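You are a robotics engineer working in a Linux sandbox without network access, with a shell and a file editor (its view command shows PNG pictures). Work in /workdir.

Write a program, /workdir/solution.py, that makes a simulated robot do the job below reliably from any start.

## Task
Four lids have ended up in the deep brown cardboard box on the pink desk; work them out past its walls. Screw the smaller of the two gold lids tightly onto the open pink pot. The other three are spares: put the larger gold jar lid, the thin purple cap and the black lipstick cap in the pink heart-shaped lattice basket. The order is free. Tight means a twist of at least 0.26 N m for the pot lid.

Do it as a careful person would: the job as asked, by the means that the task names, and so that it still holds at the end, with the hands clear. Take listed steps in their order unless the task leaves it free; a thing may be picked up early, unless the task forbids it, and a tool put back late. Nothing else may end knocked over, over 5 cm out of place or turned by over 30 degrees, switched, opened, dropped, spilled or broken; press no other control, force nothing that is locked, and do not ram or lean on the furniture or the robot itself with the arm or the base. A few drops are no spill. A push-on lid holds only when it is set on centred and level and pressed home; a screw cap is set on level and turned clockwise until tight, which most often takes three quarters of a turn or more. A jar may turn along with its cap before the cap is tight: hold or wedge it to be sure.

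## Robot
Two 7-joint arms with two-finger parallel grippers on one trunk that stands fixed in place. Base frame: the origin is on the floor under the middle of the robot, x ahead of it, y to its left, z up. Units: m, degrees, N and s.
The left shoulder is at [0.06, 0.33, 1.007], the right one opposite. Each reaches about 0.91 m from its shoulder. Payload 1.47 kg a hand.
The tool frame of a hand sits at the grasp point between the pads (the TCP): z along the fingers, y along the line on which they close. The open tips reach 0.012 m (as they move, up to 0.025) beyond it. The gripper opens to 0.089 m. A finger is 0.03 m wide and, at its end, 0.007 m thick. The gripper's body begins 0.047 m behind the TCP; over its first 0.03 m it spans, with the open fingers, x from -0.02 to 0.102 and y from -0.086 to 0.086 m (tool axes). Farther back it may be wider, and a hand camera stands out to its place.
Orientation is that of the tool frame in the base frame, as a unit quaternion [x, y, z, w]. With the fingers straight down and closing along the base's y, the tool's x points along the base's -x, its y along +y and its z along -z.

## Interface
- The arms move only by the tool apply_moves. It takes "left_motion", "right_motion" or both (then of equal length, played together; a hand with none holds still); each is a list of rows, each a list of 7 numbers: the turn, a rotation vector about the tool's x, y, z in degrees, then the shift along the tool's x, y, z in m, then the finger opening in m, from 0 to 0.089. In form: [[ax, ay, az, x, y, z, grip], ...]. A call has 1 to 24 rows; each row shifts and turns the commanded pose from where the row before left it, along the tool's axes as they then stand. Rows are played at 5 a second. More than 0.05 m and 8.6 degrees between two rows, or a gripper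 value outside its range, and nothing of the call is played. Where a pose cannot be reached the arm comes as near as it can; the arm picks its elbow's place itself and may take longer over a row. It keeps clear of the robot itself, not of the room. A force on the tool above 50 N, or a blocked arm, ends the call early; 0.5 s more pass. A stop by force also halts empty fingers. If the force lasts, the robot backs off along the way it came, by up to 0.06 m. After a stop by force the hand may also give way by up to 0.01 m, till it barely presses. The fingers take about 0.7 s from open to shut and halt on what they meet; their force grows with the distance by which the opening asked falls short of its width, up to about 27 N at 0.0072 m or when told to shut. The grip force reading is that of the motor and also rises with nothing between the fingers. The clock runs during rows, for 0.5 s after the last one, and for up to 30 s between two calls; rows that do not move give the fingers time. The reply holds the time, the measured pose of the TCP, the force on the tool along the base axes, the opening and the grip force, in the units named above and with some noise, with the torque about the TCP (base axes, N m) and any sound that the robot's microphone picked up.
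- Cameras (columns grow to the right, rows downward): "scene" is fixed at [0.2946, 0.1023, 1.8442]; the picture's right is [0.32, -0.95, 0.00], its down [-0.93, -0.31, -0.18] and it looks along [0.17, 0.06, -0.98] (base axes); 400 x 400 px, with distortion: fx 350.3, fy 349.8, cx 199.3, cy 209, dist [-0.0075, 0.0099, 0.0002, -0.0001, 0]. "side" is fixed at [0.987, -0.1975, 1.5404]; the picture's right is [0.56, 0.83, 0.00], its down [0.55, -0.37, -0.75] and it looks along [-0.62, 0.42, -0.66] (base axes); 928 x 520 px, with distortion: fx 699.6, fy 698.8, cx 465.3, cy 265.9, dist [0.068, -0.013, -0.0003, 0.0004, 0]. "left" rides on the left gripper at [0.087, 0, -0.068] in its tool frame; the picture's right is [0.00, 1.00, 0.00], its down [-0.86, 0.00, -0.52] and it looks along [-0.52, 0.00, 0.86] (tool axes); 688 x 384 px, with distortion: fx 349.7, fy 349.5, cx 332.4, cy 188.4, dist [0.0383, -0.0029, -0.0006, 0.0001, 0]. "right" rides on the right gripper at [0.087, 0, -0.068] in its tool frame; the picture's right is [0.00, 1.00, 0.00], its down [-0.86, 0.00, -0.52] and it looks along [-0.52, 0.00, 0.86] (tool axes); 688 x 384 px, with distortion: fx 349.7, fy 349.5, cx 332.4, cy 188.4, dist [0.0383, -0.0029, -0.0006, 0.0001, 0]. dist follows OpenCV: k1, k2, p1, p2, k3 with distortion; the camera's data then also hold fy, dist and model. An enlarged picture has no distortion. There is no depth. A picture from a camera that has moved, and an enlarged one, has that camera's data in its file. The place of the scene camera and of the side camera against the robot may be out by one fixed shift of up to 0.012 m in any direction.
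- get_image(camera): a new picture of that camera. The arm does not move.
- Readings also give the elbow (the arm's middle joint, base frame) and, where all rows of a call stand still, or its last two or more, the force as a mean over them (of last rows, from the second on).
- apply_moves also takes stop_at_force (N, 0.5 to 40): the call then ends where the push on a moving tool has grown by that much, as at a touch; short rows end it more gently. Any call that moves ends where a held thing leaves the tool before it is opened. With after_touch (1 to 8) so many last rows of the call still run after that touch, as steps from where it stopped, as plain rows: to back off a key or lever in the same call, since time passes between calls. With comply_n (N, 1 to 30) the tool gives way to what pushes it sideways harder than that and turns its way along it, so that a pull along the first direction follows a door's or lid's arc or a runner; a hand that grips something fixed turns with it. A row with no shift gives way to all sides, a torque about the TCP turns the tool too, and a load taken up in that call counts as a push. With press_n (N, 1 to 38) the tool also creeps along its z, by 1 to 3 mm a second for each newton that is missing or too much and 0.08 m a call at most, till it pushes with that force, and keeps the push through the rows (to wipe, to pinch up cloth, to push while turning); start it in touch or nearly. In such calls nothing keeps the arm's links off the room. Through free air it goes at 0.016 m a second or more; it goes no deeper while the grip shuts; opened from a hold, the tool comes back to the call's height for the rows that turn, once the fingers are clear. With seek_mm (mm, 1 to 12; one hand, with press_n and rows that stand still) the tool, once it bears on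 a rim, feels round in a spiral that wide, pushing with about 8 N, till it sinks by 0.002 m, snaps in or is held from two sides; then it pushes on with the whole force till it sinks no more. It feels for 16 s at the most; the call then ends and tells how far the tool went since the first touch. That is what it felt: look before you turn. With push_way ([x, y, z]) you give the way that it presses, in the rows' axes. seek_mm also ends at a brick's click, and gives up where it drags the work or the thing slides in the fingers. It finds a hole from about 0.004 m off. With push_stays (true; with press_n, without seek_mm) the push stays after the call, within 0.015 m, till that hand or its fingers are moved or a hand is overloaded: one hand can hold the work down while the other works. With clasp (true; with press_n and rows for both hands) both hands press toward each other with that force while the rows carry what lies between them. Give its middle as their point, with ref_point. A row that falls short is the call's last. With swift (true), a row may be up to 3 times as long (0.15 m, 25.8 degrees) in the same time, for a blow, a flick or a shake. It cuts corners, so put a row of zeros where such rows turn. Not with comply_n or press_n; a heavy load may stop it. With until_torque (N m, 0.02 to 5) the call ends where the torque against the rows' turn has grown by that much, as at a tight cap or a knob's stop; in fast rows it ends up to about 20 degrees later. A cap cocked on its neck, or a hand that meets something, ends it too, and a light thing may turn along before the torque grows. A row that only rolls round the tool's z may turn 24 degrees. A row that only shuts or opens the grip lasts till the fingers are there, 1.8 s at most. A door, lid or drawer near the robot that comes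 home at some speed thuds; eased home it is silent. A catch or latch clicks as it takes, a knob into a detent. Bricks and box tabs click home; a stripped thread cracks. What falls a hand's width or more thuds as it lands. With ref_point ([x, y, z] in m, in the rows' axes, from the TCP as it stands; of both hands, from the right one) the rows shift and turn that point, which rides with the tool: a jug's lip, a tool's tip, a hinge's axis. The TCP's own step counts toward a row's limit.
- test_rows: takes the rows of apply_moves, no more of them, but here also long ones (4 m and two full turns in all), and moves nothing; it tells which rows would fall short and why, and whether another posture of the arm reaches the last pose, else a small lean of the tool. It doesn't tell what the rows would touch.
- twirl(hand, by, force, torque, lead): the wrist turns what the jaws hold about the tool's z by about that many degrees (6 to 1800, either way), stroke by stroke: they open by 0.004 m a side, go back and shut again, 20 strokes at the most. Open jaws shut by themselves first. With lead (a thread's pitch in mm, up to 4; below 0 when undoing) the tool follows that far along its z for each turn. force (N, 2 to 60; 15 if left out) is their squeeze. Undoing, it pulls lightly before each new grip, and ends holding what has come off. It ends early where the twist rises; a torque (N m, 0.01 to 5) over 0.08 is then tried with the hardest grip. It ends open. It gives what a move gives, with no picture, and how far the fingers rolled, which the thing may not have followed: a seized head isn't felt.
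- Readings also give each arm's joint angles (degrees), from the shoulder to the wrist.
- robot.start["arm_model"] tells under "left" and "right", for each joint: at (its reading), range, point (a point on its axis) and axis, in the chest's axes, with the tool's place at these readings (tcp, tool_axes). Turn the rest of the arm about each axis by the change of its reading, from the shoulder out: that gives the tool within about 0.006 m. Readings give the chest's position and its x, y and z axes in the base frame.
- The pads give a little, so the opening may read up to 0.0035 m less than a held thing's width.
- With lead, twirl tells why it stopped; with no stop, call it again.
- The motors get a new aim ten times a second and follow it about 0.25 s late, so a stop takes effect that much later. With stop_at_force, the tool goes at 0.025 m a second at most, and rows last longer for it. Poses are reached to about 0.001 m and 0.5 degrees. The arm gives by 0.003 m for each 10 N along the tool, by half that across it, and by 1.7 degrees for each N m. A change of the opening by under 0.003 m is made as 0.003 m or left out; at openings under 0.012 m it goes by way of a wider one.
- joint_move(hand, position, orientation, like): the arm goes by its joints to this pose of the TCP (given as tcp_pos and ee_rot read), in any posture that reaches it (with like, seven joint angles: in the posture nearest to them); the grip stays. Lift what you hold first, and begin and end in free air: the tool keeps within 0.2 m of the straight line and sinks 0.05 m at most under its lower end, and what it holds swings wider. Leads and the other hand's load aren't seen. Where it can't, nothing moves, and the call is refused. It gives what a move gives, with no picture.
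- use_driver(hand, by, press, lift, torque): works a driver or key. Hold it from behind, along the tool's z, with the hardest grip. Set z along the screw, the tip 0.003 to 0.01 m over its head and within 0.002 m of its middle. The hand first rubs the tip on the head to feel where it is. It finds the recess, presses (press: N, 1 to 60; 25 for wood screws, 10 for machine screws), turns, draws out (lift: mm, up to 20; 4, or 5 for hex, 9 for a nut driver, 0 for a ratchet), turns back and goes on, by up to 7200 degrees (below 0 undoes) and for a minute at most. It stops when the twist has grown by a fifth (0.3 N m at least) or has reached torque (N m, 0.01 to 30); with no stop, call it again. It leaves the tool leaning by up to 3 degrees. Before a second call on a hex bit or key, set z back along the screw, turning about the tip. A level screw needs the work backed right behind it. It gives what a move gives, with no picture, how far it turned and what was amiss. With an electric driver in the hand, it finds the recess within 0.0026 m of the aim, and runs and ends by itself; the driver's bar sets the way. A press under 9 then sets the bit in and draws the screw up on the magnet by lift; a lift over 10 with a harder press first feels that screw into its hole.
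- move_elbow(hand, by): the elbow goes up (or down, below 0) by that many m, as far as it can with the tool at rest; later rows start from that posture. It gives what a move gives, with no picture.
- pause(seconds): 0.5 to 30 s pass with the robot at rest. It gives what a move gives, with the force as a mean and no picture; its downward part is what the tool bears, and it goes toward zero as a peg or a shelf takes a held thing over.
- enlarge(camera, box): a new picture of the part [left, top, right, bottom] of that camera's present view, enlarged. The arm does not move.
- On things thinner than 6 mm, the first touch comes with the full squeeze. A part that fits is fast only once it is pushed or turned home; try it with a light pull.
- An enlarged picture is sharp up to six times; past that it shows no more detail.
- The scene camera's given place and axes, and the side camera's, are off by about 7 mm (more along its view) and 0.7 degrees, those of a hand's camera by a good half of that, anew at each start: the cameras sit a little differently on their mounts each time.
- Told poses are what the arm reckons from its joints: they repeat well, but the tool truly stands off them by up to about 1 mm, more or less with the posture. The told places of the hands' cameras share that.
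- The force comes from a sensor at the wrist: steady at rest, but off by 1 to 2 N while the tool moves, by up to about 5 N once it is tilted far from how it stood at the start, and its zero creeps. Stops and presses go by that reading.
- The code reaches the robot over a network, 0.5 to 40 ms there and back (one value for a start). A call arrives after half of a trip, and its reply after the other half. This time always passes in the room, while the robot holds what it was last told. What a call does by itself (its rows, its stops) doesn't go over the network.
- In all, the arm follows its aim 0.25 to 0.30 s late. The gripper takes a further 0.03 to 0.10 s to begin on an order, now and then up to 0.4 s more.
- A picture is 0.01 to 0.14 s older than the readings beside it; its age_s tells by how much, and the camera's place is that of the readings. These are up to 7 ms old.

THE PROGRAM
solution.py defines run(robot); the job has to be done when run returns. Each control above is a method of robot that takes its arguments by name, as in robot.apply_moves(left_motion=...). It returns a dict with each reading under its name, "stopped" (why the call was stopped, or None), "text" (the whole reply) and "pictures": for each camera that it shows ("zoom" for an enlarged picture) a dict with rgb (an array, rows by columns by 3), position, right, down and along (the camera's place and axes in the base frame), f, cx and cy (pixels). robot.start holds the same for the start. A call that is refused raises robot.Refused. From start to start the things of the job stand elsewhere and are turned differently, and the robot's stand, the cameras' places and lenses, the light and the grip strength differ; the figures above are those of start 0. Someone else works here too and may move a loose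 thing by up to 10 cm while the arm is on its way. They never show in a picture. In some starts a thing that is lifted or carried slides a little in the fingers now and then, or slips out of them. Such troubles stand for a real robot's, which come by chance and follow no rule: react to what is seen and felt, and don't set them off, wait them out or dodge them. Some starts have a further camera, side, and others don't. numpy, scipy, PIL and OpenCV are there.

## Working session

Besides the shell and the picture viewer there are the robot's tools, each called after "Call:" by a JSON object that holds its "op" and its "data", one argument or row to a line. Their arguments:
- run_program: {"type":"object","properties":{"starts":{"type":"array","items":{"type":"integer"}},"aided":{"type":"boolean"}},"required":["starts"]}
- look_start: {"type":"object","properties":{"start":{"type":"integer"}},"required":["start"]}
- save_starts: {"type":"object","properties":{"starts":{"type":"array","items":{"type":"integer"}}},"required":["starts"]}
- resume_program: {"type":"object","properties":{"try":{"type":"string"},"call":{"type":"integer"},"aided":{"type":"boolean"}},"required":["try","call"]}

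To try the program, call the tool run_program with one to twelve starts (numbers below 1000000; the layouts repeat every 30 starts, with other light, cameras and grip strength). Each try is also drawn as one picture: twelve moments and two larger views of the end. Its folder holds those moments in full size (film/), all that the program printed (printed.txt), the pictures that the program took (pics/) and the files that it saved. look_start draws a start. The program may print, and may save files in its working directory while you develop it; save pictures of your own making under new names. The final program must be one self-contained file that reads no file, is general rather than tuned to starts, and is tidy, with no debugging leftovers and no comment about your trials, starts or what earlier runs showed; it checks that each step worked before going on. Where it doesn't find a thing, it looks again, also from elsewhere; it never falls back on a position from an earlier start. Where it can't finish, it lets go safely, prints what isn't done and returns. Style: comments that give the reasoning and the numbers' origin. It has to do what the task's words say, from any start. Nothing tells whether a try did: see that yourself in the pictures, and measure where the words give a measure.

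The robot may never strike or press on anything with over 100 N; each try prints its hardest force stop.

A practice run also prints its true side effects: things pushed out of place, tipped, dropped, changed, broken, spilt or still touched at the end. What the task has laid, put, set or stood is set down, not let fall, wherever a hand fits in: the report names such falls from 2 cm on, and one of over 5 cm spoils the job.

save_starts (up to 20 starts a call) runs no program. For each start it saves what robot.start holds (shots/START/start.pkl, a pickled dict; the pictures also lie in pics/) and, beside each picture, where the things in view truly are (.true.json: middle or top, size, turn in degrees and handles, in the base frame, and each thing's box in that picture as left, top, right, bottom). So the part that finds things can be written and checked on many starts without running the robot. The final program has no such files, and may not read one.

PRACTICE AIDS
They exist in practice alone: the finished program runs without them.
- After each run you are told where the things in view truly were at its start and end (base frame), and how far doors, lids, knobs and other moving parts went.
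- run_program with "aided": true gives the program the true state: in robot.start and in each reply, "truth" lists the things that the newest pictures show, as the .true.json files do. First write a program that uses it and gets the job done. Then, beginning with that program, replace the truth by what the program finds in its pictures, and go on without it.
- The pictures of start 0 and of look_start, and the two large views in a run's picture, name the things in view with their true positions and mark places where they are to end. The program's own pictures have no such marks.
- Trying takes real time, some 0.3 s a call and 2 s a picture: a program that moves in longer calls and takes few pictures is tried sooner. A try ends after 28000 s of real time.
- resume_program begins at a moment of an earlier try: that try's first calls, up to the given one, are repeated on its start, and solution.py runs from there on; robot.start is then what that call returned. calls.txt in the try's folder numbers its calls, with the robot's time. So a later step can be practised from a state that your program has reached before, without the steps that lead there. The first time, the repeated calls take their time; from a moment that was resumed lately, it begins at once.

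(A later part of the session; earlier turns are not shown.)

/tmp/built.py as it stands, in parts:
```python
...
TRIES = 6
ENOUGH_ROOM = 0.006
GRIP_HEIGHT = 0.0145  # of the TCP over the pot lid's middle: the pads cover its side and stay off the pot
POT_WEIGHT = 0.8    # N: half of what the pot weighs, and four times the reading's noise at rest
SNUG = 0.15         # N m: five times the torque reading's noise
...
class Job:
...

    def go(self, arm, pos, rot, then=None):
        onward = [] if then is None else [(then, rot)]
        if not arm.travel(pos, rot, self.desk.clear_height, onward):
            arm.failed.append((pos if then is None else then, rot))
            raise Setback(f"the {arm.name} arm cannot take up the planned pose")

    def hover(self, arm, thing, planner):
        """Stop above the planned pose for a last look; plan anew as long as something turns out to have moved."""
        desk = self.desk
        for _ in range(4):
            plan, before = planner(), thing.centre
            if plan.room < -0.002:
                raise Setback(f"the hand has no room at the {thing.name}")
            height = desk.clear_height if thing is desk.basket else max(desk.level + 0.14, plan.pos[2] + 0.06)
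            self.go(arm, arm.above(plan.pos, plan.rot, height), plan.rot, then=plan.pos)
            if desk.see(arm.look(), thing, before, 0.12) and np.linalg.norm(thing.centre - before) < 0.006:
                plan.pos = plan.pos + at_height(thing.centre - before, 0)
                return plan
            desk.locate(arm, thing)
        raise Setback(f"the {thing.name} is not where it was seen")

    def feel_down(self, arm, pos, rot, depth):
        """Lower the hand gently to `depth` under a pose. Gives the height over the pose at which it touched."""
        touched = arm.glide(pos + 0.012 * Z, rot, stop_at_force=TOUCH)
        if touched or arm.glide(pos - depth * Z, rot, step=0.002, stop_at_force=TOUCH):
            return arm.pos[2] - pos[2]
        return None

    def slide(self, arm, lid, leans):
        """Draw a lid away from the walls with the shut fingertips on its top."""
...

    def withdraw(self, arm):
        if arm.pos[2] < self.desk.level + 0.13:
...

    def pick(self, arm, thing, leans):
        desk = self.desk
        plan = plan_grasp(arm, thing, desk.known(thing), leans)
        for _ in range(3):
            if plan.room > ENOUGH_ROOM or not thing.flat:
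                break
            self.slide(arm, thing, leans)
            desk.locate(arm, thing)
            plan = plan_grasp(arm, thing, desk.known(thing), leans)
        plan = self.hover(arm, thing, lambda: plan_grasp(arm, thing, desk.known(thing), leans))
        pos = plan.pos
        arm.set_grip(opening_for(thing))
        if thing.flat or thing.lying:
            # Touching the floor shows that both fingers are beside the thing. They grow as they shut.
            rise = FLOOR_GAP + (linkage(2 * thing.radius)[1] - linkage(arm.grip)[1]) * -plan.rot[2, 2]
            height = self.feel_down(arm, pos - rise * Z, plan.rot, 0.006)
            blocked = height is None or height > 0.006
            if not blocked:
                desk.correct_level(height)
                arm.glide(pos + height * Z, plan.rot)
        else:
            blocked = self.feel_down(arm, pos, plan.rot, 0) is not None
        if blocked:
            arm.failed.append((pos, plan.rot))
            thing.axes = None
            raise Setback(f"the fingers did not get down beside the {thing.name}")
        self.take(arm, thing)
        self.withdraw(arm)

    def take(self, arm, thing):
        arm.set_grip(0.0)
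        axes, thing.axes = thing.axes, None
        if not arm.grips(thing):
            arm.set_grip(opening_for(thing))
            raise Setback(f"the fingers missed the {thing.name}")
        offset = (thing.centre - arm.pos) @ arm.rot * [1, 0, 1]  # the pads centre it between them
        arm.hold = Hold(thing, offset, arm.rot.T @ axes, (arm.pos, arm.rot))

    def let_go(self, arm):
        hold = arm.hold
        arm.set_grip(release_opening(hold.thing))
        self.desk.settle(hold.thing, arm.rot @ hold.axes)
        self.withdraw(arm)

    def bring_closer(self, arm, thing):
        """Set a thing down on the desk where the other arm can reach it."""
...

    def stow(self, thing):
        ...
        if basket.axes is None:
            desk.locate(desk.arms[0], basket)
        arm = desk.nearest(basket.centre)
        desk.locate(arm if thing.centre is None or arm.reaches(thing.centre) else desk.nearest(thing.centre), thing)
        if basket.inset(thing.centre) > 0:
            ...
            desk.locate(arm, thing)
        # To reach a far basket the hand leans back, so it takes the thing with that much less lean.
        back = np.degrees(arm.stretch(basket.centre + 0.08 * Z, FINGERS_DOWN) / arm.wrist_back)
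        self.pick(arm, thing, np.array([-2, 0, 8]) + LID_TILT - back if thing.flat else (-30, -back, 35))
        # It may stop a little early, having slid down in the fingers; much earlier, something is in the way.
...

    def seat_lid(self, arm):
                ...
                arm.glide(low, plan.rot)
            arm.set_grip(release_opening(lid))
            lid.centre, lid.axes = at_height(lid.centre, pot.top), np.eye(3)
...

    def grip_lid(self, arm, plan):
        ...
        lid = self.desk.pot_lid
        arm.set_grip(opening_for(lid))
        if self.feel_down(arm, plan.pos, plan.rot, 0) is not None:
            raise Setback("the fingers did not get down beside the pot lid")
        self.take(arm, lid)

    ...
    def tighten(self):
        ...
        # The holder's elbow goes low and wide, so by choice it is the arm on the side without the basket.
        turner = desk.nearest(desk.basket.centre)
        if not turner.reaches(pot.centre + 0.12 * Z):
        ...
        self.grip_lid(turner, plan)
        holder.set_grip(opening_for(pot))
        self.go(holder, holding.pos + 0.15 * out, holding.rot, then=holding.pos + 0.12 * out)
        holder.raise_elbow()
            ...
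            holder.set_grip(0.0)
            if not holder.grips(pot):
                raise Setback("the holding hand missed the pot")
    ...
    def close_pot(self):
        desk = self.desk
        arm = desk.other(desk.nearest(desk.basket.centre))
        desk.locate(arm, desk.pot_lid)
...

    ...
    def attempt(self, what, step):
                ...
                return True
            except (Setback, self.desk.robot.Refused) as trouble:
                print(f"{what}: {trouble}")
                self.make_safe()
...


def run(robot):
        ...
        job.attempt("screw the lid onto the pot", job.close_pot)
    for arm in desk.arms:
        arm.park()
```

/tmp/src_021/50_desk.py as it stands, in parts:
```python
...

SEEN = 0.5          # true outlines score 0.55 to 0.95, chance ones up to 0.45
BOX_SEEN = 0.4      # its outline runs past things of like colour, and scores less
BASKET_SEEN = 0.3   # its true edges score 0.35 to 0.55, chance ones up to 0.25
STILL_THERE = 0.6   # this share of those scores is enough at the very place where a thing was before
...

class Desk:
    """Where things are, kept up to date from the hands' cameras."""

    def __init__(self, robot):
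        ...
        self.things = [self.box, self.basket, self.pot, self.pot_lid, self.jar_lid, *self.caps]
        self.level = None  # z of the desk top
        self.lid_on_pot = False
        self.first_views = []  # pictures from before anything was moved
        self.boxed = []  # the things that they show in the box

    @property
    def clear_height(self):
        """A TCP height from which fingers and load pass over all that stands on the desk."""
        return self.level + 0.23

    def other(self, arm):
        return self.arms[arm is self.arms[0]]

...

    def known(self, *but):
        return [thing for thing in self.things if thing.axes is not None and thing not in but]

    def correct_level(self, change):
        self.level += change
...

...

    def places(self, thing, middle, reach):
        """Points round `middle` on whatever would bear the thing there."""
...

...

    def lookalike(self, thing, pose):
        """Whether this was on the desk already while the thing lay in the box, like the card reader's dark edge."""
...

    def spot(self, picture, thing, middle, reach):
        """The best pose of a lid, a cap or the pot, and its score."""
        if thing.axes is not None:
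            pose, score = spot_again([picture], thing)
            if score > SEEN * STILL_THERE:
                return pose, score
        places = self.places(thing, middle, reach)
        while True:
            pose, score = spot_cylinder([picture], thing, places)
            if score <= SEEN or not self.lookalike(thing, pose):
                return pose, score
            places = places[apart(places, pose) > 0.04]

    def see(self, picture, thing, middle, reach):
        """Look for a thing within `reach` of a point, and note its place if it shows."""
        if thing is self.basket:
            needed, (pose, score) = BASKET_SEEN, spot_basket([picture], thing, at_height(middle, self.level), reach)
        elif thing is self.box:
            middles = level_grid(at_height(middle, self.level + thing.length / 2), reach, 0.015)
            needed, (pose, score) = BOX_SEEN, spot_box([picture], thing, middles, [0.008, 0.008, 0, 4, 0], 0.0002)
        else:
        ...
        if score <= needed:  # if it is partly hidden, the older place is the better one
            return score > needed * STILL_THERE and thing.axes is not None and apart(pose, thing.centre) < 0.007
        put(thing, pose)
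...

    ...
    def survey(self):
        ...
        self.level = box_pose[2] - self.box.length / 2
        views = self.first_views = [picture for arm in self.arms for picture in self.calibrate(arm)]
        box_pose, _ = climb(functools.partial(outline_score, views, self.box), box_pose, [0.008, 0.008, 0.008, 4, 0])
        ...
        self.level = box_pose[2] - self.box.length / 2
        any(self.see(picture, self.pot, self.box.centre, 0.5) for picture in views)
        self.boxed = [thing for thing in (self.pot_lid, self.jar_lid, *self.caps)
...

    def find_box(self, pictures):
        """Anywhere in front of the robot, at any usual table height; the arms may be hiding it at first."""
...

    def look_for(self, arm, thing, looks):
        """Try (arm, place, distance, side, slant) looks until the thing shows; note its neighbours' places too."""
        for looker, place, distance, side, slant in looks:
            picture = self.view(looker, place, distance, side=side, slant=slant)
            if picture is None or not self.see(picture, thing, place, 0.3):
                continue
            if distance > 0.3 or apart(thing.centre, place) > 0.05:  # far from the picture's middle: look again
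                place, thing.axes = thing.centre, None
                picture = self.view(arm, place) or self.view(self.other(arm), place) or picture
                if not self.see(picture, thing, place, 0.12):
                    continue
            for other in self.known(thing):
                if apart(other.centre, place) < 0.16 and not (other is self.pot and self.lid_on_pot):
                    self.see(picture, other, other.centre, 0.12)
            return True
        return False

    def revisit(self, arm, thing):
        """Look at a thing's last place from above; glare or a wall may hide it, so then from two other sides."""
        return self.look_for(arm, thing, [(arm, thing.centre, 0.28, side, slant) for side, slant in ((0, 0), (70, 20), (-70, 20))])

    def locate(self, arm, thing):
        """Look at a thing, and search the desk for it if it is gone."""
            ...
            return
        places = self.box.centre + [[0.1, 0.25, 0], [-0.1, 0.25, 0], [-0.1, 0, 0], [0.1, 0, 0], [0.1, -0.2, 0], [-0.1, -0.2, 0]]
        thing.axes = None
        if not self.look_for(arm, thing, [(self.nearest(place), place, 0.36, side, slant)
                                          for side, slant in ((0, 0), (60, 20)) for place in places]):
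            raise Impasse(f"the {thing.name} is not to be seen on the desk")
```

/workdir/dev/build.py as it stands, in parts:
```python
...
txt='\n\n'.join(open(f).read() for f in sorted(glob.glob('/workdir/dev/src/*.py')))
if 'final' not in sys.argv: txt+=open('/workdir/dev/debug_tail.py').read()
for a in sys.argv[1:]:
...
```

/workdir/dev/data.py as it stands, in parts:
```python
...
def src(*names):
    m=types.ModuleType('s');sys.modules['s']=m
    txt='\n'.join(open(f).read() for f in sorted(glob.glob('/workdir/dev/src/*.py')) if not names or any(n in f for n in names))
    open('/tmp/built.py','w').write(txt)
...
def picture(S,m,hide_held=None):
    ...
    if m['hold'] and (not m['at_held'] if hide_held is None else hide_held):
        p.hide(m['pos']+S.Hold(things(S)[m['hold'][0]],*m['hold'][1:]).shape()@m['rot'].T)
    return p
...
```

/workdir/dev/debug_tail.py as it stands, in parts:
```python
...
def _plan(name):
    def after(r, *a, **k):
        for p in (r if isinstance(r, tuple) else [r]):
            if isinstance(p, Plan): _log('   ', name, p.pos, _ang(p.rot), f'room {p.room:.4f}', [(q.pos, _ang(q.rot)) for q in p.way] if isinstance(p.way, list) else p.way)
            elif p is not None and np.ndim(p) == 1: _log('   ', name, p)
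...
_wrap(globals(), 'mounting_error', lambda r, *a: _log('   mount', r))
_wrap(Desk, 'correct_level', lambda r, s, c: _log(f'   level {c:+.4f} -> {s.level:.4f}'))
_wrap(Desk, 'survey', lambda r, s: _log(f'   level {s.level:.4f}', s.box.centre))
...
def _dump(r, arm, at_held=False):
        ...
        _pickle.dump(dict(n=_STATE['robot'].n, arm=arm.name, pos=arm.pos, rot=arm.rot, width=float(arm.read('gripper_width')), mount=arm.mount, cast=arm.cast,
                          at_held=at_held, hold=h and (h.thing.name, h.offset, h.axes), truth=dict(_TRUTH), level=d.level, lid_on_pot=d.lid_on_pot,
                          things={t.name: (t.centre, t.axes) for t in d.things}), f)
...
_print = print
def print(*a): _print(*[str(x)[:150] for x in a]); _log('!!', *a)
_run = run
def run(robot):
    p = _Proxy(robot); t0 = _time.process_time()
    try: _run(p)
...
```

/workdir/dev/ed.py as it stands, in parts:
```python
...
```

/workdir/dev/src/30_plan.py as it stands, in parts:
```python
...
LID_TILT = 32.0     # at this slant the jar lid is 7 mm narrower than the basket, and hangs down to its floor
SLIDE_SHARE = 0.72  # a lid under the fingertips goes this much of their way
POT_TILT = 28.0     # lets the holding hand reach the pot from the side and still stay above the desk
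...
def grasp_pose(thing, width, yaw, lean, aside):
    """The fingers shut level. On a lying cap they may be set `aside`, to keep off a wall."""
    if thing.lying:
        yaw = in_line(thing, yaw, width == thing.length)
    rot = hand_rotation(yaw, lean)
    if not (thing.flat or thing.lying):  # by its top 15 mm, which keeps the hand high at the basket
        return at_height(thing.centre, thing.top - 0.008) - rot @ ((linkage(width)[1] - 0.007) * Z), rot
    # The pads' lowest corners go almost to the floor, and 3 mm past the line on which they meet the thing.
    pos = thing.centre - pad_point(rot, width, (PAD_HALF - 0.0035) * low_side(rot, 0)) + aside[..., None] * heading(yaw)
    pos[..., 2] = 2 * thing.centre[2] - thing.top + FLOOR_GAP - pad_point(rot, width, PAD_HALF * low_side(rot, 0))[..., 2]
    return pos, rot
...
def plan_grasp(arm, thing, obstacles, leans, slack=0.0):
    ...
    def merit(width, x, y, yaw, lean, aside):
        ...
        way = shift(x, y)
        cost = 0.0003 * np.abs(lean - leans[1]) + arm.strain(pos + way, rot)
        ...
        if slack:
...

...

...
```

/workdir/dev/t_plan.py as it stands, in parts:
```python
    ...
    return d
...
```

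```bash
cd /workdir/dev; grep -h "level [+-]" ../runs/0{18,19,20,21}_*/log.txt | awk '{printf "%s ", $2}'; echo; cat > /tmp/e4.py <<'EOF'
import sys;sys.path.insert(0,'/workdir/dev')
from ed import ed
ed('30','''    """The fingers shut level. On a lying cap they may be set `aside`, to keep off a wall."""''','''    """The fingers shut level. On a cap they may be set `aside`, to keep off a wall."""''',
'''    rot = hand_rotation(yaw, lean)
    if not (thing.flat or thing.lying):  # by its top 15 mm, which keeps the hand high at the basket
        return at_height(thing.centre, thing.top - 0.008) - rot @ ((linkage(width)[1] - 0.007) * Z), rot
''','''    rot, middle = hand_rotation(yaw, lean), thing.centre + np.multiply.outer(aside, np.ones(3)) * heading(yaw)
    if not thing.low:  # by its top 15 mm, which keeps the hand high at the basket
        return middle + (thing.length / 2 - 0.008) * Z - rot @ ((linkage(width)[1] - 0.007) * Z), rot
''',
'''    pos = thing.centre - pad_point(rot, width, (PAD_HALF - 0.0035) * low_side(rot, 0)) + aside[..., None] * heading(yaw)
''','''    pos = middle - pad_point(rot, width, (PAD_HALF - 0.0035) * low_side(rot, 0))
''',
'''        cost = 0.0003 * np.abs(lean - leans[1]) + arm.strain(pos + way, rot)
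''','''        cost = 0.0003 * np.abs(lean - leans[1]) + (0.05 if thing.lying else 0.5) * np.abs(aside) + arm.strain(pos + way, rot)
''',
''' + 0.05 * np.abs(aside) + 0.05 * width''',''' + 0.05 * width''',
'''    ranges = (-slack, slack), (-slack, slack), (-90, 270), leans[::2], np.array([-0.03, 0.03]) * thing.lying
''','''    furthest = 0.0 if thing.flat else 0.03 if thing.lying else 0.01
    ranges = (-slack, slack), (-slack, slack), (-90, 270), leans[::2], (-furthest, furthest)
''')
ed('15','''    @property
    def top(self):
        return self.centre[2] + (self.surface()''','''    @property
    def low(self):
        return self.flat or self.lying

    @property
    def top(self):
        return self.centre[2] + (self.surface()''')
ed('50','''SEEN = 0.5          # true outlines score 0.55 to 0.95, chance ones up to 0.45
''','''SEEN = 0.5          # true outlines score 0.55 to 0.95, chance ones up to 0.45
CLEAR = 0.7         # no wrong pose of the right thing scores this much from above
''',
'''class Desk:
''','''class DeskTop:
    """The desk as the first pictures show it. As an obstacle it stands for the other things on it. Their height
    is a guess, so the hand keeps off them by choice, but never gives up because of them."""

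    STEP, CELLS = 0.005, 241

    def __init__(self, pictures, box):
        foot = box.centre - box.length / 2 * Z
        points = level_grid(foot, self.STEP * (self.CELLS // 2), self.STEP)
        self.origin, self.top = points[0], foot[2] + 0.035
        pictures = [picture.split(np.vstack([box.rim(), box.rim() - box.length * Z]))[1] for picture in pictures]
        bare = coloured(pictures, "desk", points, 0.08) | (box.inset(points) > -0.02)
        parts, _ = ndimage.label(ndimage.binary_closing(bare.reshape(self.CELLS, -1), np.ones((3, 3))))  # over its trim line
        bare = parts == parts[self.CELLS // 2, self.CELLS // 2]
        self.extent = cv2.fillConvexPoly(np.zeros(bare.shape), cv2.convexHull(cv2.findNonZero(bare.astype(np.uint8))), 1)
        self.distances = (ndimage.distance_transform_edt(bare) - ndimage.distance_transform_edt(~bare)) * self.STEP

    def lookup(self, table, points):
        cells = (points - self.origin)[..., 1::-1].reshape(-1, 2) / self.STEP
        return ndimage.map_coordinates(table, cells.T, order=1).reshape(points.shape[:-1])

    def bears(self, points):
        return self.lookup(self.extent, points) > 0.5

    def free(self, points):
        """The level distance from the nearest edge or other thing; below zero on one."""
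        return self.lookup(self.distances, points)

    def gap(self, points):
        gap = outside(self.free(points), points[..., 2] - self.top)
        return np.maximum(gap, 0.03 * gap)


class Desk:
''',
('        self.level = None  # z of the desk top','    @property\n    def clear_height'),
'''        self.top = self.level = None  # the desk top's map and its z
        self.level_doubt = 0.005
        self.lid_on_pot = False
        self.boxed = []  # the things that the first pictures show in the box

''',
('    def correct_level(self, change):','    def places('),
'''    def round(self, thing):
        """What is in the way of a hand at this thing."""
        on_bare_desk = self.box.inset(thing.centre) < 0 < self.top.free(thing.centre)
        return self.known(thing) + [self.top] * bool(on_bare_desk)

    def felt(self, thing, height):
        """A touch a little off the expected height corrects the desk's level; further up, the thing lies on something."""
        if height < self.level_doubt:
            self.level, self.level_doubt = self.level + height, 0.002
        for moved in self.known() if height < self.level_doubt else [thing]:
            moved.centre = moved.centre + height * Z

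    def bare_place(self):
        """The middle of a patch of plain desk that both arms can reach."""
        points = level_grid(at_height(self.box.centre, self.level), 0.3, 0.005)
        free = [-thing.inset(points) if isinstance(thing, Container) else thing.gap(points) for thing in self.known()]
        free = np.minimum(np.min(np.array(free) - 0.02, axis=0), self.top.free(points)).clip(max=0.07)
        return points[np.argmax(free - sum(arm.stretch(points + 0.03 * Z, FINGERS_DOWN) for arm in self.arms) / 2)]

''',
('    def lookalike(','    def see('),
'''    def spot(self, picture, thing, middle, reach):
        """The best pose of a lid, a cap or the pot, and its score. What is in the box only shows through its top."""
        through, rest = picture.split(self.box.rim())
        pose, score = None, 0.0
        if thing.axes is not None:
            pose, score = spot_again([through if self.box.inset(thing.centre) > 0 else rest], thing)
            if score > CLEAR:
                return pose, score
            if score > SEEN * STILL_THERE:
                middle, reach = thing.centre, 0.04
        places = self.places(thing, middle, reach)
        in_box = self.box.inset(places) > 0
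        # Other things are black too, so a black cap that has left the box is only believed where the desk was bare.
        possible = self.top.free(places) > 0.008 if thing.colour == "black" and thing in self.boxed else self.top.bears(places)
        if self.basket.axes is not None:
            possible |= self.basket.inset(places) > 0
        fresh = best_of([spot_cylinder([through], thing, places[in_box]), spot_cylinder([rest], thing, places[possible & ~in_box])])
        return fresh if fresh[1] > max(SEEN, score + 0.05) else (pose, score)

''',
'''return score > needed * STILL_THERE and thing.axes is not None and apart''','''return score > needed * STILL_THERE and thing.axes is not None and apart''',
'views = self.first_views = [','views = [',
('        any(self.see(picture, self.pot','    def find_box'),
'''        self.top = DeskTop(views, self.box)
        for thing in (self.jar_lid, self.pot_lid, *self.caps, self.pot):
            reach = 0.4 if thing is self.pot else 0.12
            pose, score = best_of([self.spot(picture, thing, self.box.centre, reach) for picture in views])
            if score > SEEN:
                put(thing, pose)
                self.boxed += [thing] * bool(self.box.inset(thing.centre) > 0)

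''',
('    def look_for(','    def revisit'),
'''    def look_for(self, arm, thing, looks):
        """Try (arm, place, distance, side, slant) looks until the thing shows; note its neighbours' places too."""
        for looker, place, distance, side, slant in looks:
            picture = self.view(looker, place, distance, side=side, slant=slant)
            if picture is None:
                continue
            if thing is not self.box and apart(self.box.centre, place) < 0.16:
                self.see(picture, self.box, self.box.centre, 0.12)
            if not self.see(picture, thing, place, 0.3):
                continue
            if distance > 0.3 or apart(thing.centre, place) > 0.05:  # only believed if it also shows from right above
                place, thing.axes = thing.centre, None
                picture = self.view(arm, place) or self.view(self.other(arm), place) or picture
                if not self.see(picture, thing, place, 0.04):
                    continue
            for other in self.known(thing, self.box):
                if apart(other.centre, place) < 0.16 and not (other is self.pot and self.lid_on_pot):
                    self.see(picture, other, other.centre, 0.12)
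            return True
        return False

''',
'''        places = self.box.centre + [[0.1, 0.25, 0], [-0.1, 0.25, 0], [-0.1, 0, 0], [0.1, 0, 0], [0.1, -0.2, 0], [-0.1, -0.2, 0]]
        thing.axes = None
''','''        thing.axes = None
        places = [] if thing is self.basket else [base.centre for base in self.known() if isinstance(base, Container)]
        places += [self.box.centre + [x, y, 0] for y in (0.25, 0, -0.2) for x in (0.12, -0.12)]
''')
ed('60',('    def go(self','    def feel_down'),
'''    def go(self, arm, pos, rot, then=None):
        box, height = self.desk.box, self.desk.clear_height
        if arm.hold and box.inset(arm.pos) > 0:  # just over the walls: a load that slips has less far to fall
            height = box.top + 0.02 + np.linalg.norm(arm.hold.shape(), axis=1).max()
        if not arm.travel(pos, rot, height, [] if then is None else [(then, rot)]):
            arm.failed.append((pos if then is None else then, rot))
            raise Setback(f"the {arm.name} arm cannot take up the planned pose")

    def hover(self, arm, thing, planner):
        """Stop above the planned pose for a last look; plan anew as long as something turns out to have moved."""
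        desk, confirmed = self.desk, False
        for _ in range(4):
            plan, before = planner(), (thing.centre, thing.axes)
            if plan.room < -0.002:
                raise Setback(f"the hand has no room at the {thing.name}")
            # Taller things stand further from the box.
            height = desk.clear_height if desk.box.inset(thing.centre) < -0.13 else max(desk.level + 0.14, plan.pos[2] + 0.06)
            self.go(arm, arm.above(plan.pos, plan.rot, height), plan.rot, then=plan.pos)
            if desk.see(arm.look(), thing, thing.centre, 0.12) and np.linalg.norm(thing.centre - before[0]) < 0.006:
                plan.pos = plan.pos + at_height(thing.centre - before[0], 0)
                return plan
            if confirmed:  # it shows from above, but a wall or a finger hides it from here
                thing.centre, thing.axes = before
                return plan
            desk.locate(arm, thing)
            confirmed = np.linalg.norm(thing.centre - before[0]) < 0.004
        raise Setback(f"the {thing.name} is not where it was seen")

''',
('    def slide(self','    def withdraw'),
'''    def slide(self, arm, thing, leans):
        """Draw a thing away from the walls with the shut fingertips on its top."""
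        desk = self.desk
        plan = self.hover(arm, thing, lambda: plan_slide(arm, thing, desk.round(thing), leans))
        arm.set_grip(0.0)
        height = self.feel_down(arm, plan.pos, plan.rot, 0.006)
        # An early touch may be a wall, which must not be dragged, unless the hand had room to spare.
        if height is None or height > (RAISED if plan.room > ENOUGH_ROOM else 0.006):
            arm.failed.append((plan.pos, plan.rot))
            raise Setback(f"the fingertips did not come down on the {thing.name}")
        if thing.flat:
            desk.felt(thing, height)
        press = {"press_n": 6, "push_way": (-plan.rot[2]).tolist()}
        arm.play(arm.still(3), **press)
        arm.glide(arm.pos + plan.way, step=0.005, **press)
        thing.centre = thing.centre + SLIDE_SHARE * plan.way
        self.withdraw(arm)

''',
('    def pick(self','    def bring_closer'),
'''    def pick(self, arm, thing, leans):
        desk = self.desk

        def planner(slack=0.0):
            return plan_grasp(arm, thing, desk.round(thing), leans, slack)

        for _ in range(3):
            gap = planner().room
            if gap > ENOUGH_ROOM or not thing.low or planner(SLACK).room < gap + 0.002:
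                break
            self.slide(arm, thing, leans)
            desk.locate(arm, thing)
        plan = self.hover(arm, thing, planner)
        arm.set_grip(opening_for(plan.width))
        try:
            if thing.low:
                # Touching the floor shows that both fingers are beside the thing. They grow as they shut.
                rise = FLOOR_GAP + (linkage(plan.width)[1] - linkage(arm.grip)[1]) * -plan.rot[2, 2]
                height = self.feel_down(arm, plan.pos - rise * Z, plan.rot, 0.006)
                if height is None or height > RAISED:
                    raise Setback(f"the fingers did not get down beside the {thing.name}")
                desk.felt(thing, height)
                arm.glide(plan.pos + height * Z, plan.rot)
            elif self.feel_down(arm, plan.pos, plan.rot, 0) is not None:
                raise Setback(f"the fingers did not get down beside the {thing.name}")
            self.take(arm, thing, plan.width)
        except Setback:
            arm.failed.append((plan.pos, plan.rot))
            thing.axes = None
            raise
        self.withdraw(arm)

    def take(self, arm, thing, width):
        arm.set_grip(0.0)
        axes, thing.axes = thing.axes, None
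        if not arm.grips(width):
            arm.set_grip(opening_for(width))
            raise Setback(f"the fingers missed the {thing.name}")
        offset = (thing.centre - arm.pos) @ arm.rot * [1, 0, 1]  # the pads centre it between them
        arm.hold = Hold(thing, offset, arm.rot.T @ axes, width, (arm.pos, arm.rot))

    def let_go(self, arm):
        hold = arm.hold
        arm.set_grip(release_opening(hold.width))
        self.desk.settle(hold.thing, arm.rot @ hold.axes)
        self.withdraw(arm)

''',
'ENOUGH_ROOM = 0.006\n','ENOUGH_ROOM = 0.006\nRAISED = 0.025      # a thing may lie this high on top of another\n',
'''        # To reach a far basket the hand leans back, so it takes the thing with that much less lean.
''','''        # To reach a far basket the hand leans back, so it takes a cap with that much lean to set it down upright.
''',
'+ LID_TILT - back if','+ LID_TILT if',
'arm.set_grip(release_opening(lid))','arm.set_grip(release_opening(lid.width))',
'arm.set_grip(opening_for(lid))','arm.set_grip(opening_for(lid.width))',
'self.take(arm, lid)','self.take(arm, lid, lid.width)',
'''        holder.set_grip(opening_for(pot))
        self.go(''','''        holder.set_grip(opening_for(pot.width))
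        self.go(''',
'holder.grips(pot)','holder.grips(pot.width)',
'''            holder.set_grip(opening_for(pot))
''','''            holder.set_grip(opening_for(pot.width))
''',
'''        arm.set_grip(release_opening(hold.thing))
        arm.glide(start''','''        arm.set_grip(release_opening(hold.width))
        arm.glide(start''',
'turner = desk.nearest(desk.basket.centre)','turner = desk.basket_arm',
'arm = desk.other(desk.nearest(desk.basket.centre))','arm = desk.other(desk.basket_arm)',
'''            desk.locate(desk.arms[0], basket)
        arm = desk.nearest(basket.centre)
''','''            desk.locate(desk.basket_arm, basket)
        arm = desk.basket_arm
''',
'''            except (Setback, self.desk.robot.Refused) as trouble:
''','''            except Exception as trouble:  # whatever it was, the hands are made safe and the rest of the job goes on
''',
'''    for arm in desk.arms:
        arm.park()
''','''    for arm in desk.arms:
        job.attempt(f"move the {arm.name} hand clear", arm.park)
''')
ed('50','''    def known(self''','''    @property
    def basket_arm(self):
        return self.arms[0] if self.basket.centre is None else self.nearest(self.basket.centre)

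    def known(self''')
ed('30','slack=0.06).way','SLACK).way','SLIDE_SHARE = 0.72','SLACK = 0.06        # the furthest that a thing is slid in one go\nSLIDE_SHARE = 0.72')
ed('/workdir/dev/debug_tail.py',"_wrap(Desk, 'correct_level', lambda r, s, c: _log(f'   level {c:+.4f} -> {s.level:.4f}'))","_wrap(Desk, 'felt', lambda r, s, t, c: _log(f'   level {c:+.4f} -> {s.level:.4f}'))\n_wrap(Job, 'twist', lambda r, *a: _log(f'   TWIST {r:.3f}'))",
"(h.thing.name, h.offset, h.axes)","(h.thing.name, h.offset, h.axes, h.width)",
"def print(*a): _print(*[str(x)[:150] for x in a]); _log('!!', *a)","""def print(*a):
    import sys
    _print(*[str(x)[:150] for x in a]); _log('!!', *a)
    if sys.exc_info()[0] and not issubclass(sys.exc_info()[0], Setback): _log(_tb.format_exc()); _print(_tb.format_exc()[-400:])""",
"f'room {p.room:.4f}',","f'room {p.room:.4f} w{p.width}',")
ed('/workdir/dev/data.py',"*m['hold'][1:]).shape()","*m['hold'][1:3],0).shape()")
EOF
python3 /tmp/e4.py; grep -n "def felt" -A8 src/50_desk.py
```

```text
+0.0007 -0.0000 +0.0001 +0.0001 -0.0002 -0.0009 +0.0002 +0.0000 +0.0001 +0.0020 -0.0006 +0.0003 +0.0005 +0.0002 +0.0016 -0.0001 +0.0004 +0.0009 -0.0001 +0.0006 +0.0001 -0.0024 +0.0001 -0.0007 +0.0003 +0.0033 +0.0002 +0.0027 -0.0003 +0.0003 +0.0003 -0.0012 -0.0005 +0.0005 +0.0002 -0.0009 -0.0005 +0.0026 -0.0003 +0.0000 +0.0001 +0.0014 -0.0006 +0.0007 +0.0001 +0.0014 +0.0002 +0.0003 +0.0000 +0.0007 -0.0001 -0.0003 +0.0000 -0.0014 +0.0002 -0.0001 -0.0001 +0.0023 -0.0001 
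84:    def felt(self, thing, height):
85-        """A touch a little off the expected height corrects the desk's level; further up, the thing lies on something."""
86-        if height < self.level_doubt:
87-            self.level, self.level_doubt = self.level + height, 0.002
88-        for moved in self.known() if height < self.level_doubt else [thing]:
89-            moved.centre = moved.centre + height * Z
90-
91-    def bare_place(self):
92-        """The middle of a patch of plain desk that both arms can reach."""
```

```bash
cd /workdir/dev; python3 - <<'EOF'
import sys;sys.path.insert(0,'/workdir/dev')
from ed import ed
ed('50',('        if height < self.level_doubt:','    def bare_place'),'''        on_floor = height < 0.005
        self.level += height * on_floor
        for moved in self.known() if on_floor else [thing]:
            moved.centre = moved.centre + height * Z

''','        self.level_doubt = 0.005\n','')
EOF
cat > t_lying.py <<'EOF'
import sys;sys.path.insert(0,'/workdir/dev')
from t_plan import *
from multiprocessing import Pool
def one(k):
    rng=np.random.default_rng(k);d=desk([0,5,3,14][k%4]);L=d.arms[0];cap=d.caps[k//4%2];box=d.box
    kind=k//8%4
    yaw=[rng.uniform(0,180),rng.choice([0,90])+rng.normal(0,2),rng.choice([0,90])+rng.normal(0,2),rng.uniform(0,180)][kind]
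    ax=S.heading(yaw);ext=np.abs(ax[:2])*cap.length/2+np.abs(ax[1::-1])*cap.radius;lim=box.INNER-ext
    xy=rng.uniform(-lim,lim)
    if kind==1: j=int(abs(ax[0])>.5);xy[j]=lim[j]*rng.choice([-1,1])
    if kind==2: xy=lim*rng.choice([-1,1],2)
    if kind==3: j=rng.integers(2);xy[j]=lim[j]*rng.choice([-1,1])
    S.put(cap,np.r_[box.centre[:2]+xy,.779+cap.radius,yaw,90]);obs=[box];leans=(-30,0,35);out=f'{kind} {cap.name[:4]} {xy*1000} y{yaw:.0f}'
    t=time.time()
    for _ in range(3):
        p=S.plan_grasp(L,cap,obs,leans)
        if p.room>.006 or S.plan_grasp(L,cap,obs,leans,.06).room<p.room+.002: break
        q=S.plan_slide(L,cap,obs,leans);out+=f' | g{p.room*1000:.1f} slide {ang(q.rot)} room {q.room*1000:.1f} way {np.linalg.norm(q.way)*1000:.0f}'
        if q.room<-.002: break
        cap.centre=cap.centre+q.way*.72
    p=S.plan_grasp(L,cap,obs,leans)
    out+=f' => w{p.width} {ang(p.rot)} room {p.room*1000:.1f} cover {S.cover(cap,p.width,p.pos[None],p.rot[None])[0]*1000:.1f}'
    L.hold=S.Hold(cap,(cap.centre-p.pos)@p.rot,p.rot.T@cap.axes,p.width);d.jar_lid.centre=d.basket.centre+[0,.017,.011]
    q=S.plan_stowing(L,d.basket,[d.jar_lid]);low=(q.pos+L.hold.shape()@q.rot.T)[:,2].min()-.779
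    return out+f' stow room {q.room*1000:.1f} low {low*1000:.0f} t{time.time()-t:.0f}'
if __name__=='__main__':
    np.set_printoptions(precision=0)
    with Pool(2) as P: print('\n'.join(sorted(P.map(one,range(64)))))
EOF
OMP_NUM_THREADS=1 python3 t_lying.py
```

```text
0 lips [ 29. -58.] y47 => w0.042 [137.   7.   0.] room 12.0 cover 4.0 stow room 3.1 low 17 t1
0 lips [-11.  62.] y92 | g3.2 slide [182.   0.  -9.] room 12.0 way 49 => w0.042 [ 2. -0.  0.] room 12.0 cover 13.5 stow room 3.0 low 17 t3
0 lips [-20.  48.] y80 | g-1.5 slide [170.   0.  -0.] room 12.0 way 32 => w0.042 [170.  -0.   0.] room 12.0 cover 9.8 stow room 3.1 low 15 t3
0 lips [-66.  -9.] y61 | g-1.7 slide [151.  -9.  -0.] room 4.6 way 80 => w0.042 [151.  -0.   0.] room 12.0 cover 4.0 stow room 3.3 low 16 t3
0 lips [-8. -4.] y15 => w0.022 [15.  0.  0.] room 12.0 cover 8.0 stow room 3.5 low 15 t1
0 lips [37. 80.] y1 | g-2.0 slide [ 91.   0. -17.] room 11.9 way 52 => w0.042 [91. -0.  0.] room 11.2 cover 13.5 stow room 3.0 low 14 t3
0 lips [56. 20.] y115 => w0.042 [205.  12.   0.] room 10.3 cover 4.0 stow room 3.0 low 14 t1
0 lips [59. 90.] y29 | g-1.9 slide [119.  -0.   0.] room -1.6 way 83 => w0.042 [119.  -0.   0.] room 10.0 cover 13.5 stow room 3.8 low 16 t3
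0 purp [ 45. -60.] y90 | g-1.5 slide [180.   0.   0.] room 12.0 way 53 => w0.059 [180.  -0.   0.] room 12.0 cover 9.0 stow room 3.0 low 1 t3
0 purp [ 50. -85.] y113 | g-1.7 slide [202.   1.  25.] room 12.0 way 83 => w0.059 [203.   0.   0.] room 11.1 cover 9.0 stow room 3.1 low 0 t3
0 purp [-13. -17.] y145 => w0.016 [145.   0.   0.] room 12.0 cover 5.0 stow room 3.1 low 17 t1
0 purp [-14.  62.] y170 | g-1.5 slide [260.  -0.   0.] room 12.0 way 20 => w0.059 [80. -0.  0.] room 5.2 cover 9.0 stow room 3.2 low 0 t3
0 purp [-25.  31.] y97 | g5.5 slide [187.   0.   0.] room 12.0 way 12 => w0.059 [187.  -0.   0.] room 12.0 cover 8.6 stow room 3.0 low 0 t3
0 purp [-6. 84.] y127 | g4.9 slide [219.  15.  -8.] room 11.9 way 48 => w0.016 [127.   2.   0.] room 10.5 cover 4.9 stow room 3.2 low 13 t3
0 purp [-71.  58.] y87 | g-1.9 slide [177.  -7.   0.] room 7.2 way 41 => w0.059 [177.  -7.   0.] room 7.8 cover 4.0 stow room 4.2 low 0 t3
0 purp [1. 7.] y33 => w0.016 [213.   3.   0.] room 12.0 cover 4.9 stow room 3.0 low 17 t1
1 lips [  55. -104.] y-2 | g1.1 slide [88.  0. -4.] room -0.5 way 81 => w0.042 [88.  6.  0.] room 7.2 cover 4.0 stow room 2.9 low 15 t3
1 lips [ -14. -104.] y-3 => w0.022 [177.   0.   0.] room 0.2 cover 8.0 stow room 3.0 low 17 t2
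1 lips [ -36. -105.] y-1 => w0.022 [179.   0.   0.] room 1.4 cover 8.0 stow room 3.4 low 15 t2
1 lips [ -47. -104.] y-2 => w0.022 [178.   0.   0.] room 1.1 cover 8.0 stow room 3.0 low 17 t2
1 lips [ 74. -81.] y92 | g-0.3 slide [181.   5.  18.] room 5.4 way 83 => w0.042 [182.   7.   0.] room 7.9 cover 4.1 stow room 3.1 low 17 t3
1 lips [74. 49.] y92 => w0.022 [92.  0.  0.] room 1.2 cover 8.0 stow room 3.4 low 15 t2
1 lips [74. 68.] y87 | g0.9 slide [177.  11.   0.] room -0.1 way 83 => w0.042 [177.   8.   0.] room 8.6 cover 4.0 stow room 3.1 low 15 t3
1 lips [75.  2.] y90 => w0.042 [180.  10.   0.] room 5.8 cover 4.0 stow room 3.1 low 15 t2
1 purp [-47. 108.] y-1 => w0.016 [179.   0.   0.] room -0.6 cover 5.0 stow room 3.0 low 13 t2
1 purp [-76.  45.] y87 => w0.016 [87. -0.  0.] room 1.0 cover 5.0 stow room 3.0 low 7 t2
1 purp [-76. -52.] y86 | g0.7 slide [176.  -5.   1.] room 3.0 way 83 => w0.059 [176.  -7.   0.] room 6.8 cover 4.0 stow room 4.2 low -0 t3
1 purp [-77.  38.] y87 => w0.016 [87.  0.  0.] room 0.6 cover 5.0 stow room 3.3 low 7 t2
1 purp [-78. -58.] y91 => w0.016 [91.  0.  0.] room -0.6 cover 5.0 stow room 3.1 low 13 t2
1 purp [77. 20.] y92 => w0.059 [182.   9.   0.] room 3.3 cover 4.0 stow room 3.7 low 0 t2
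1 purp [77. 29.] y91 => w0.016 [91. -0.  0.] room -0.5 cover 5.0 stow room 3.1 low 14 t2
1 purp [78. 51.] y90 => w0.016 [90. 10.  0.] room -0.5 cover 4.0 stow room 3.1 low 17 t2
2 lips [ 65. 104.] y-3 => w0.022 [177.  -0.   0.] room 0.6 cover 8.0 stow room 3.1 low 14 t2
2 lips [-65. 104.] y2 => w0.022 [182.   0.   0.] room 0.9 cover 8.0 stow room 3.0 low 17 t2
2 lips [-65. 104.] y3 => w0.022 [183.   0.   0.] room 0.5 cover 8.0 stow room 3.2 low 16 t2
2 lips [-74.  94.] y87 => w0.022 [87. -0.  0.] room 1.0 cover 8.0 stow room 3.2 low 19 t2
2 lips [-74.  94.] y93 | g-0.1 slide [183.  -0.  -0.] room -2.0 way 83 | g5.7 slide [183.  -2.  -0.] room 8.0 way 82 => w0.042 [183.  -7.   0.] room 11.2 cover 4.0 stow room 3.1 low 15 t5
2 lips [-75.  95.] y89 => w0.022 [89. -0.  0.] room 1.5 cover 8.0 stow room 3.1 low 17 t2
2 lips [74. 94.] y87 | g-0.1 slide [177.   0.   0.] room -2.0 way 83 | g5.7 slide [177.   2.  -0.] room 8.0 way 83 => w0.042 [177.   7.   0.] room 11.2 cover 4.0 stow room 3.1 low 15 t5
2 lips [74. 95.] y88 | g0.4 slide [178.  -0.  -1.] room -0.9 way 83 | g5.8 slide [178.   2.   0.] room 7.4 way 82 => w0.042 [178.   7.   0.] room 10.1 cover 4.0 stow room 3.0 low 17 t5
2 purp [ 56. 108.] y1 => w0.016 [181.   0.   0.] room -0.6 cover 5.0 stow room 3.2 low 17 t1
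2 purp [ 76. -86.] y93 | g-1.1 slide [179.  11.  22.] room 4.0 way 83 => w0.059 [183.  14.   0.] room 7.0 cover 2.4 stow room 3.1 low 0 t3
2 purp [-56. 107.] y-1 => w0.016 [179.  -0.   0.] room -0.5 cover 5.0 stow room 3.5 low 15 t1
2 purp [-76. -86.] y85 | g0.4 slide [175.  -0.  -0.] room -2.0 way 83 => w0.059 [175.  -7.   0.] room 7.1 cover 4.3 stow room 4.2 low 0 t3
2 purp [-76. -86.] y93 => w0.016 [93.  0.  0.] room 0.0 cover 5.0 stow room 3.3 low 14 t2
2 purp [-77.  86.] y88 => w0.016 [88. -0.  0.] room -0.5 cover 5.0 stow room 3.0 low 17 t2
2 purp [-77.  86.] y93 => w0.016 [93. -0.  0.] room 0.8 cover 5.0 stow room 3.1 low 17 t2
2 purp [-78. -86.] y90 => w0.016 [90.  0.  0.] room -0.6 cover 5.0 stow room 3.1 low 14 t2
3 lips [  37. -101.] y168 | g-1.6 slide [258.  -3.  10.] room 6.1 way 59 => w0.042 [78.  9.  0.] room 11.4 cover 4.0 stow room 3.1 low 15 t3
3 lips [  6. -95.] y146 | g-1.6 slide [57. 15. -3.] room 10.8 way 47 => w0.042 [236. -12.   0.] room 12.0 cover 4.0 stow room 3.1 low 16 t3
3 lips [ 69. -13.] y71 | g0.5 slide [161.  15.  -0.] room 11.4 way 42 => w0.042 [161.  14.   0.] room 10.8 cover 4.0 stow room 3.0 low 14 t3
3 lips [-40. 105.] y0 => w0.022 [180.  -0.   0.] room 2.0 cover 8.0 stow room 3.1 low 17 t2
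3 lips [-42.  95.] y34 => w0.022 [214.  -0.   0.] room -1.6 cover 8.0 stow room 3.1 low 17 t2
3 lips [-62. -38.] y152 | g0.5 slide [62. -0. -0.] room -1.6 way 83 => w0.042 [242.  -0.   0.] room 12.0 cover 6.2 stow room 3.0 low 15 t3
3 lips [-71.  70.] y102 | g-1.4 slide [191.  -2. -13.] room 4.7 way 83 => w0.042 [192.  -6.   0.] room 12.0 cover 4.0 stow room 2.9 low 15 t3
3 lips [-72.  20.] y98 | g4.0 slide [188.  -3.   1.] room 6.2 way 73 => w0.042 [188.  -8.   0.] room 11.3 cover 4.1 stow room 3.1 low 15 t3
3 purp [ 43. -91.] y141 | g-1.7 slide [231.   0.  16.] room 4.8 way 83 => w0.016 [141.   3.   0.] room 12.0 cover 5.0 stow room 3.1 low 11 t3
3 purp [ 6. 96.] y155 => w0.016 [155.  -0.   0.] room -1.5 cover 5.0 stow room 3.1 low 13 t2
3 purp [-56. -21.] y23 => w0.016 [203.   0.   0.] room 12.0 cover 5.0 stow room 3.0 low 17 t1
3 purp [-57. -24.] y36 | g2.2 slide [126.   1.  22.] room 10.9 way 59 => w0.016 [216.   0.   0.] room 12.0 cover 5.0 stow room 3.1 low 13 t3
3 purp [-59. -87.] y122 => w0.016 [122.  -0.   0.] room -1.7 cover 5.0 stow room 3.4 low 16 t2
3 purp [53. 87.] y125 => w0.016 [125.  -0.   0.] room -1.7 cover 5.0 stow room 3.1 low 17 t2
3 purp [56. 78.] y9 | g-1.7 slide [99. -0. -0.] room -1.5 way 78 => w0.059 [99. -0.  0.] room 5.1 cover 9.0 stow room 3.1 low 1 t3
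3 purp [72. 85.] y78 | g-1.5 slide [168.   7.   0.] room -1.8 way 83 | g6.0 slide [168.   8.   0.] room 12.0 way 22 => w0.059 [168.   5.   0.] room 12.0 cover 4.0 stow room 3.5 low 0 t5
```

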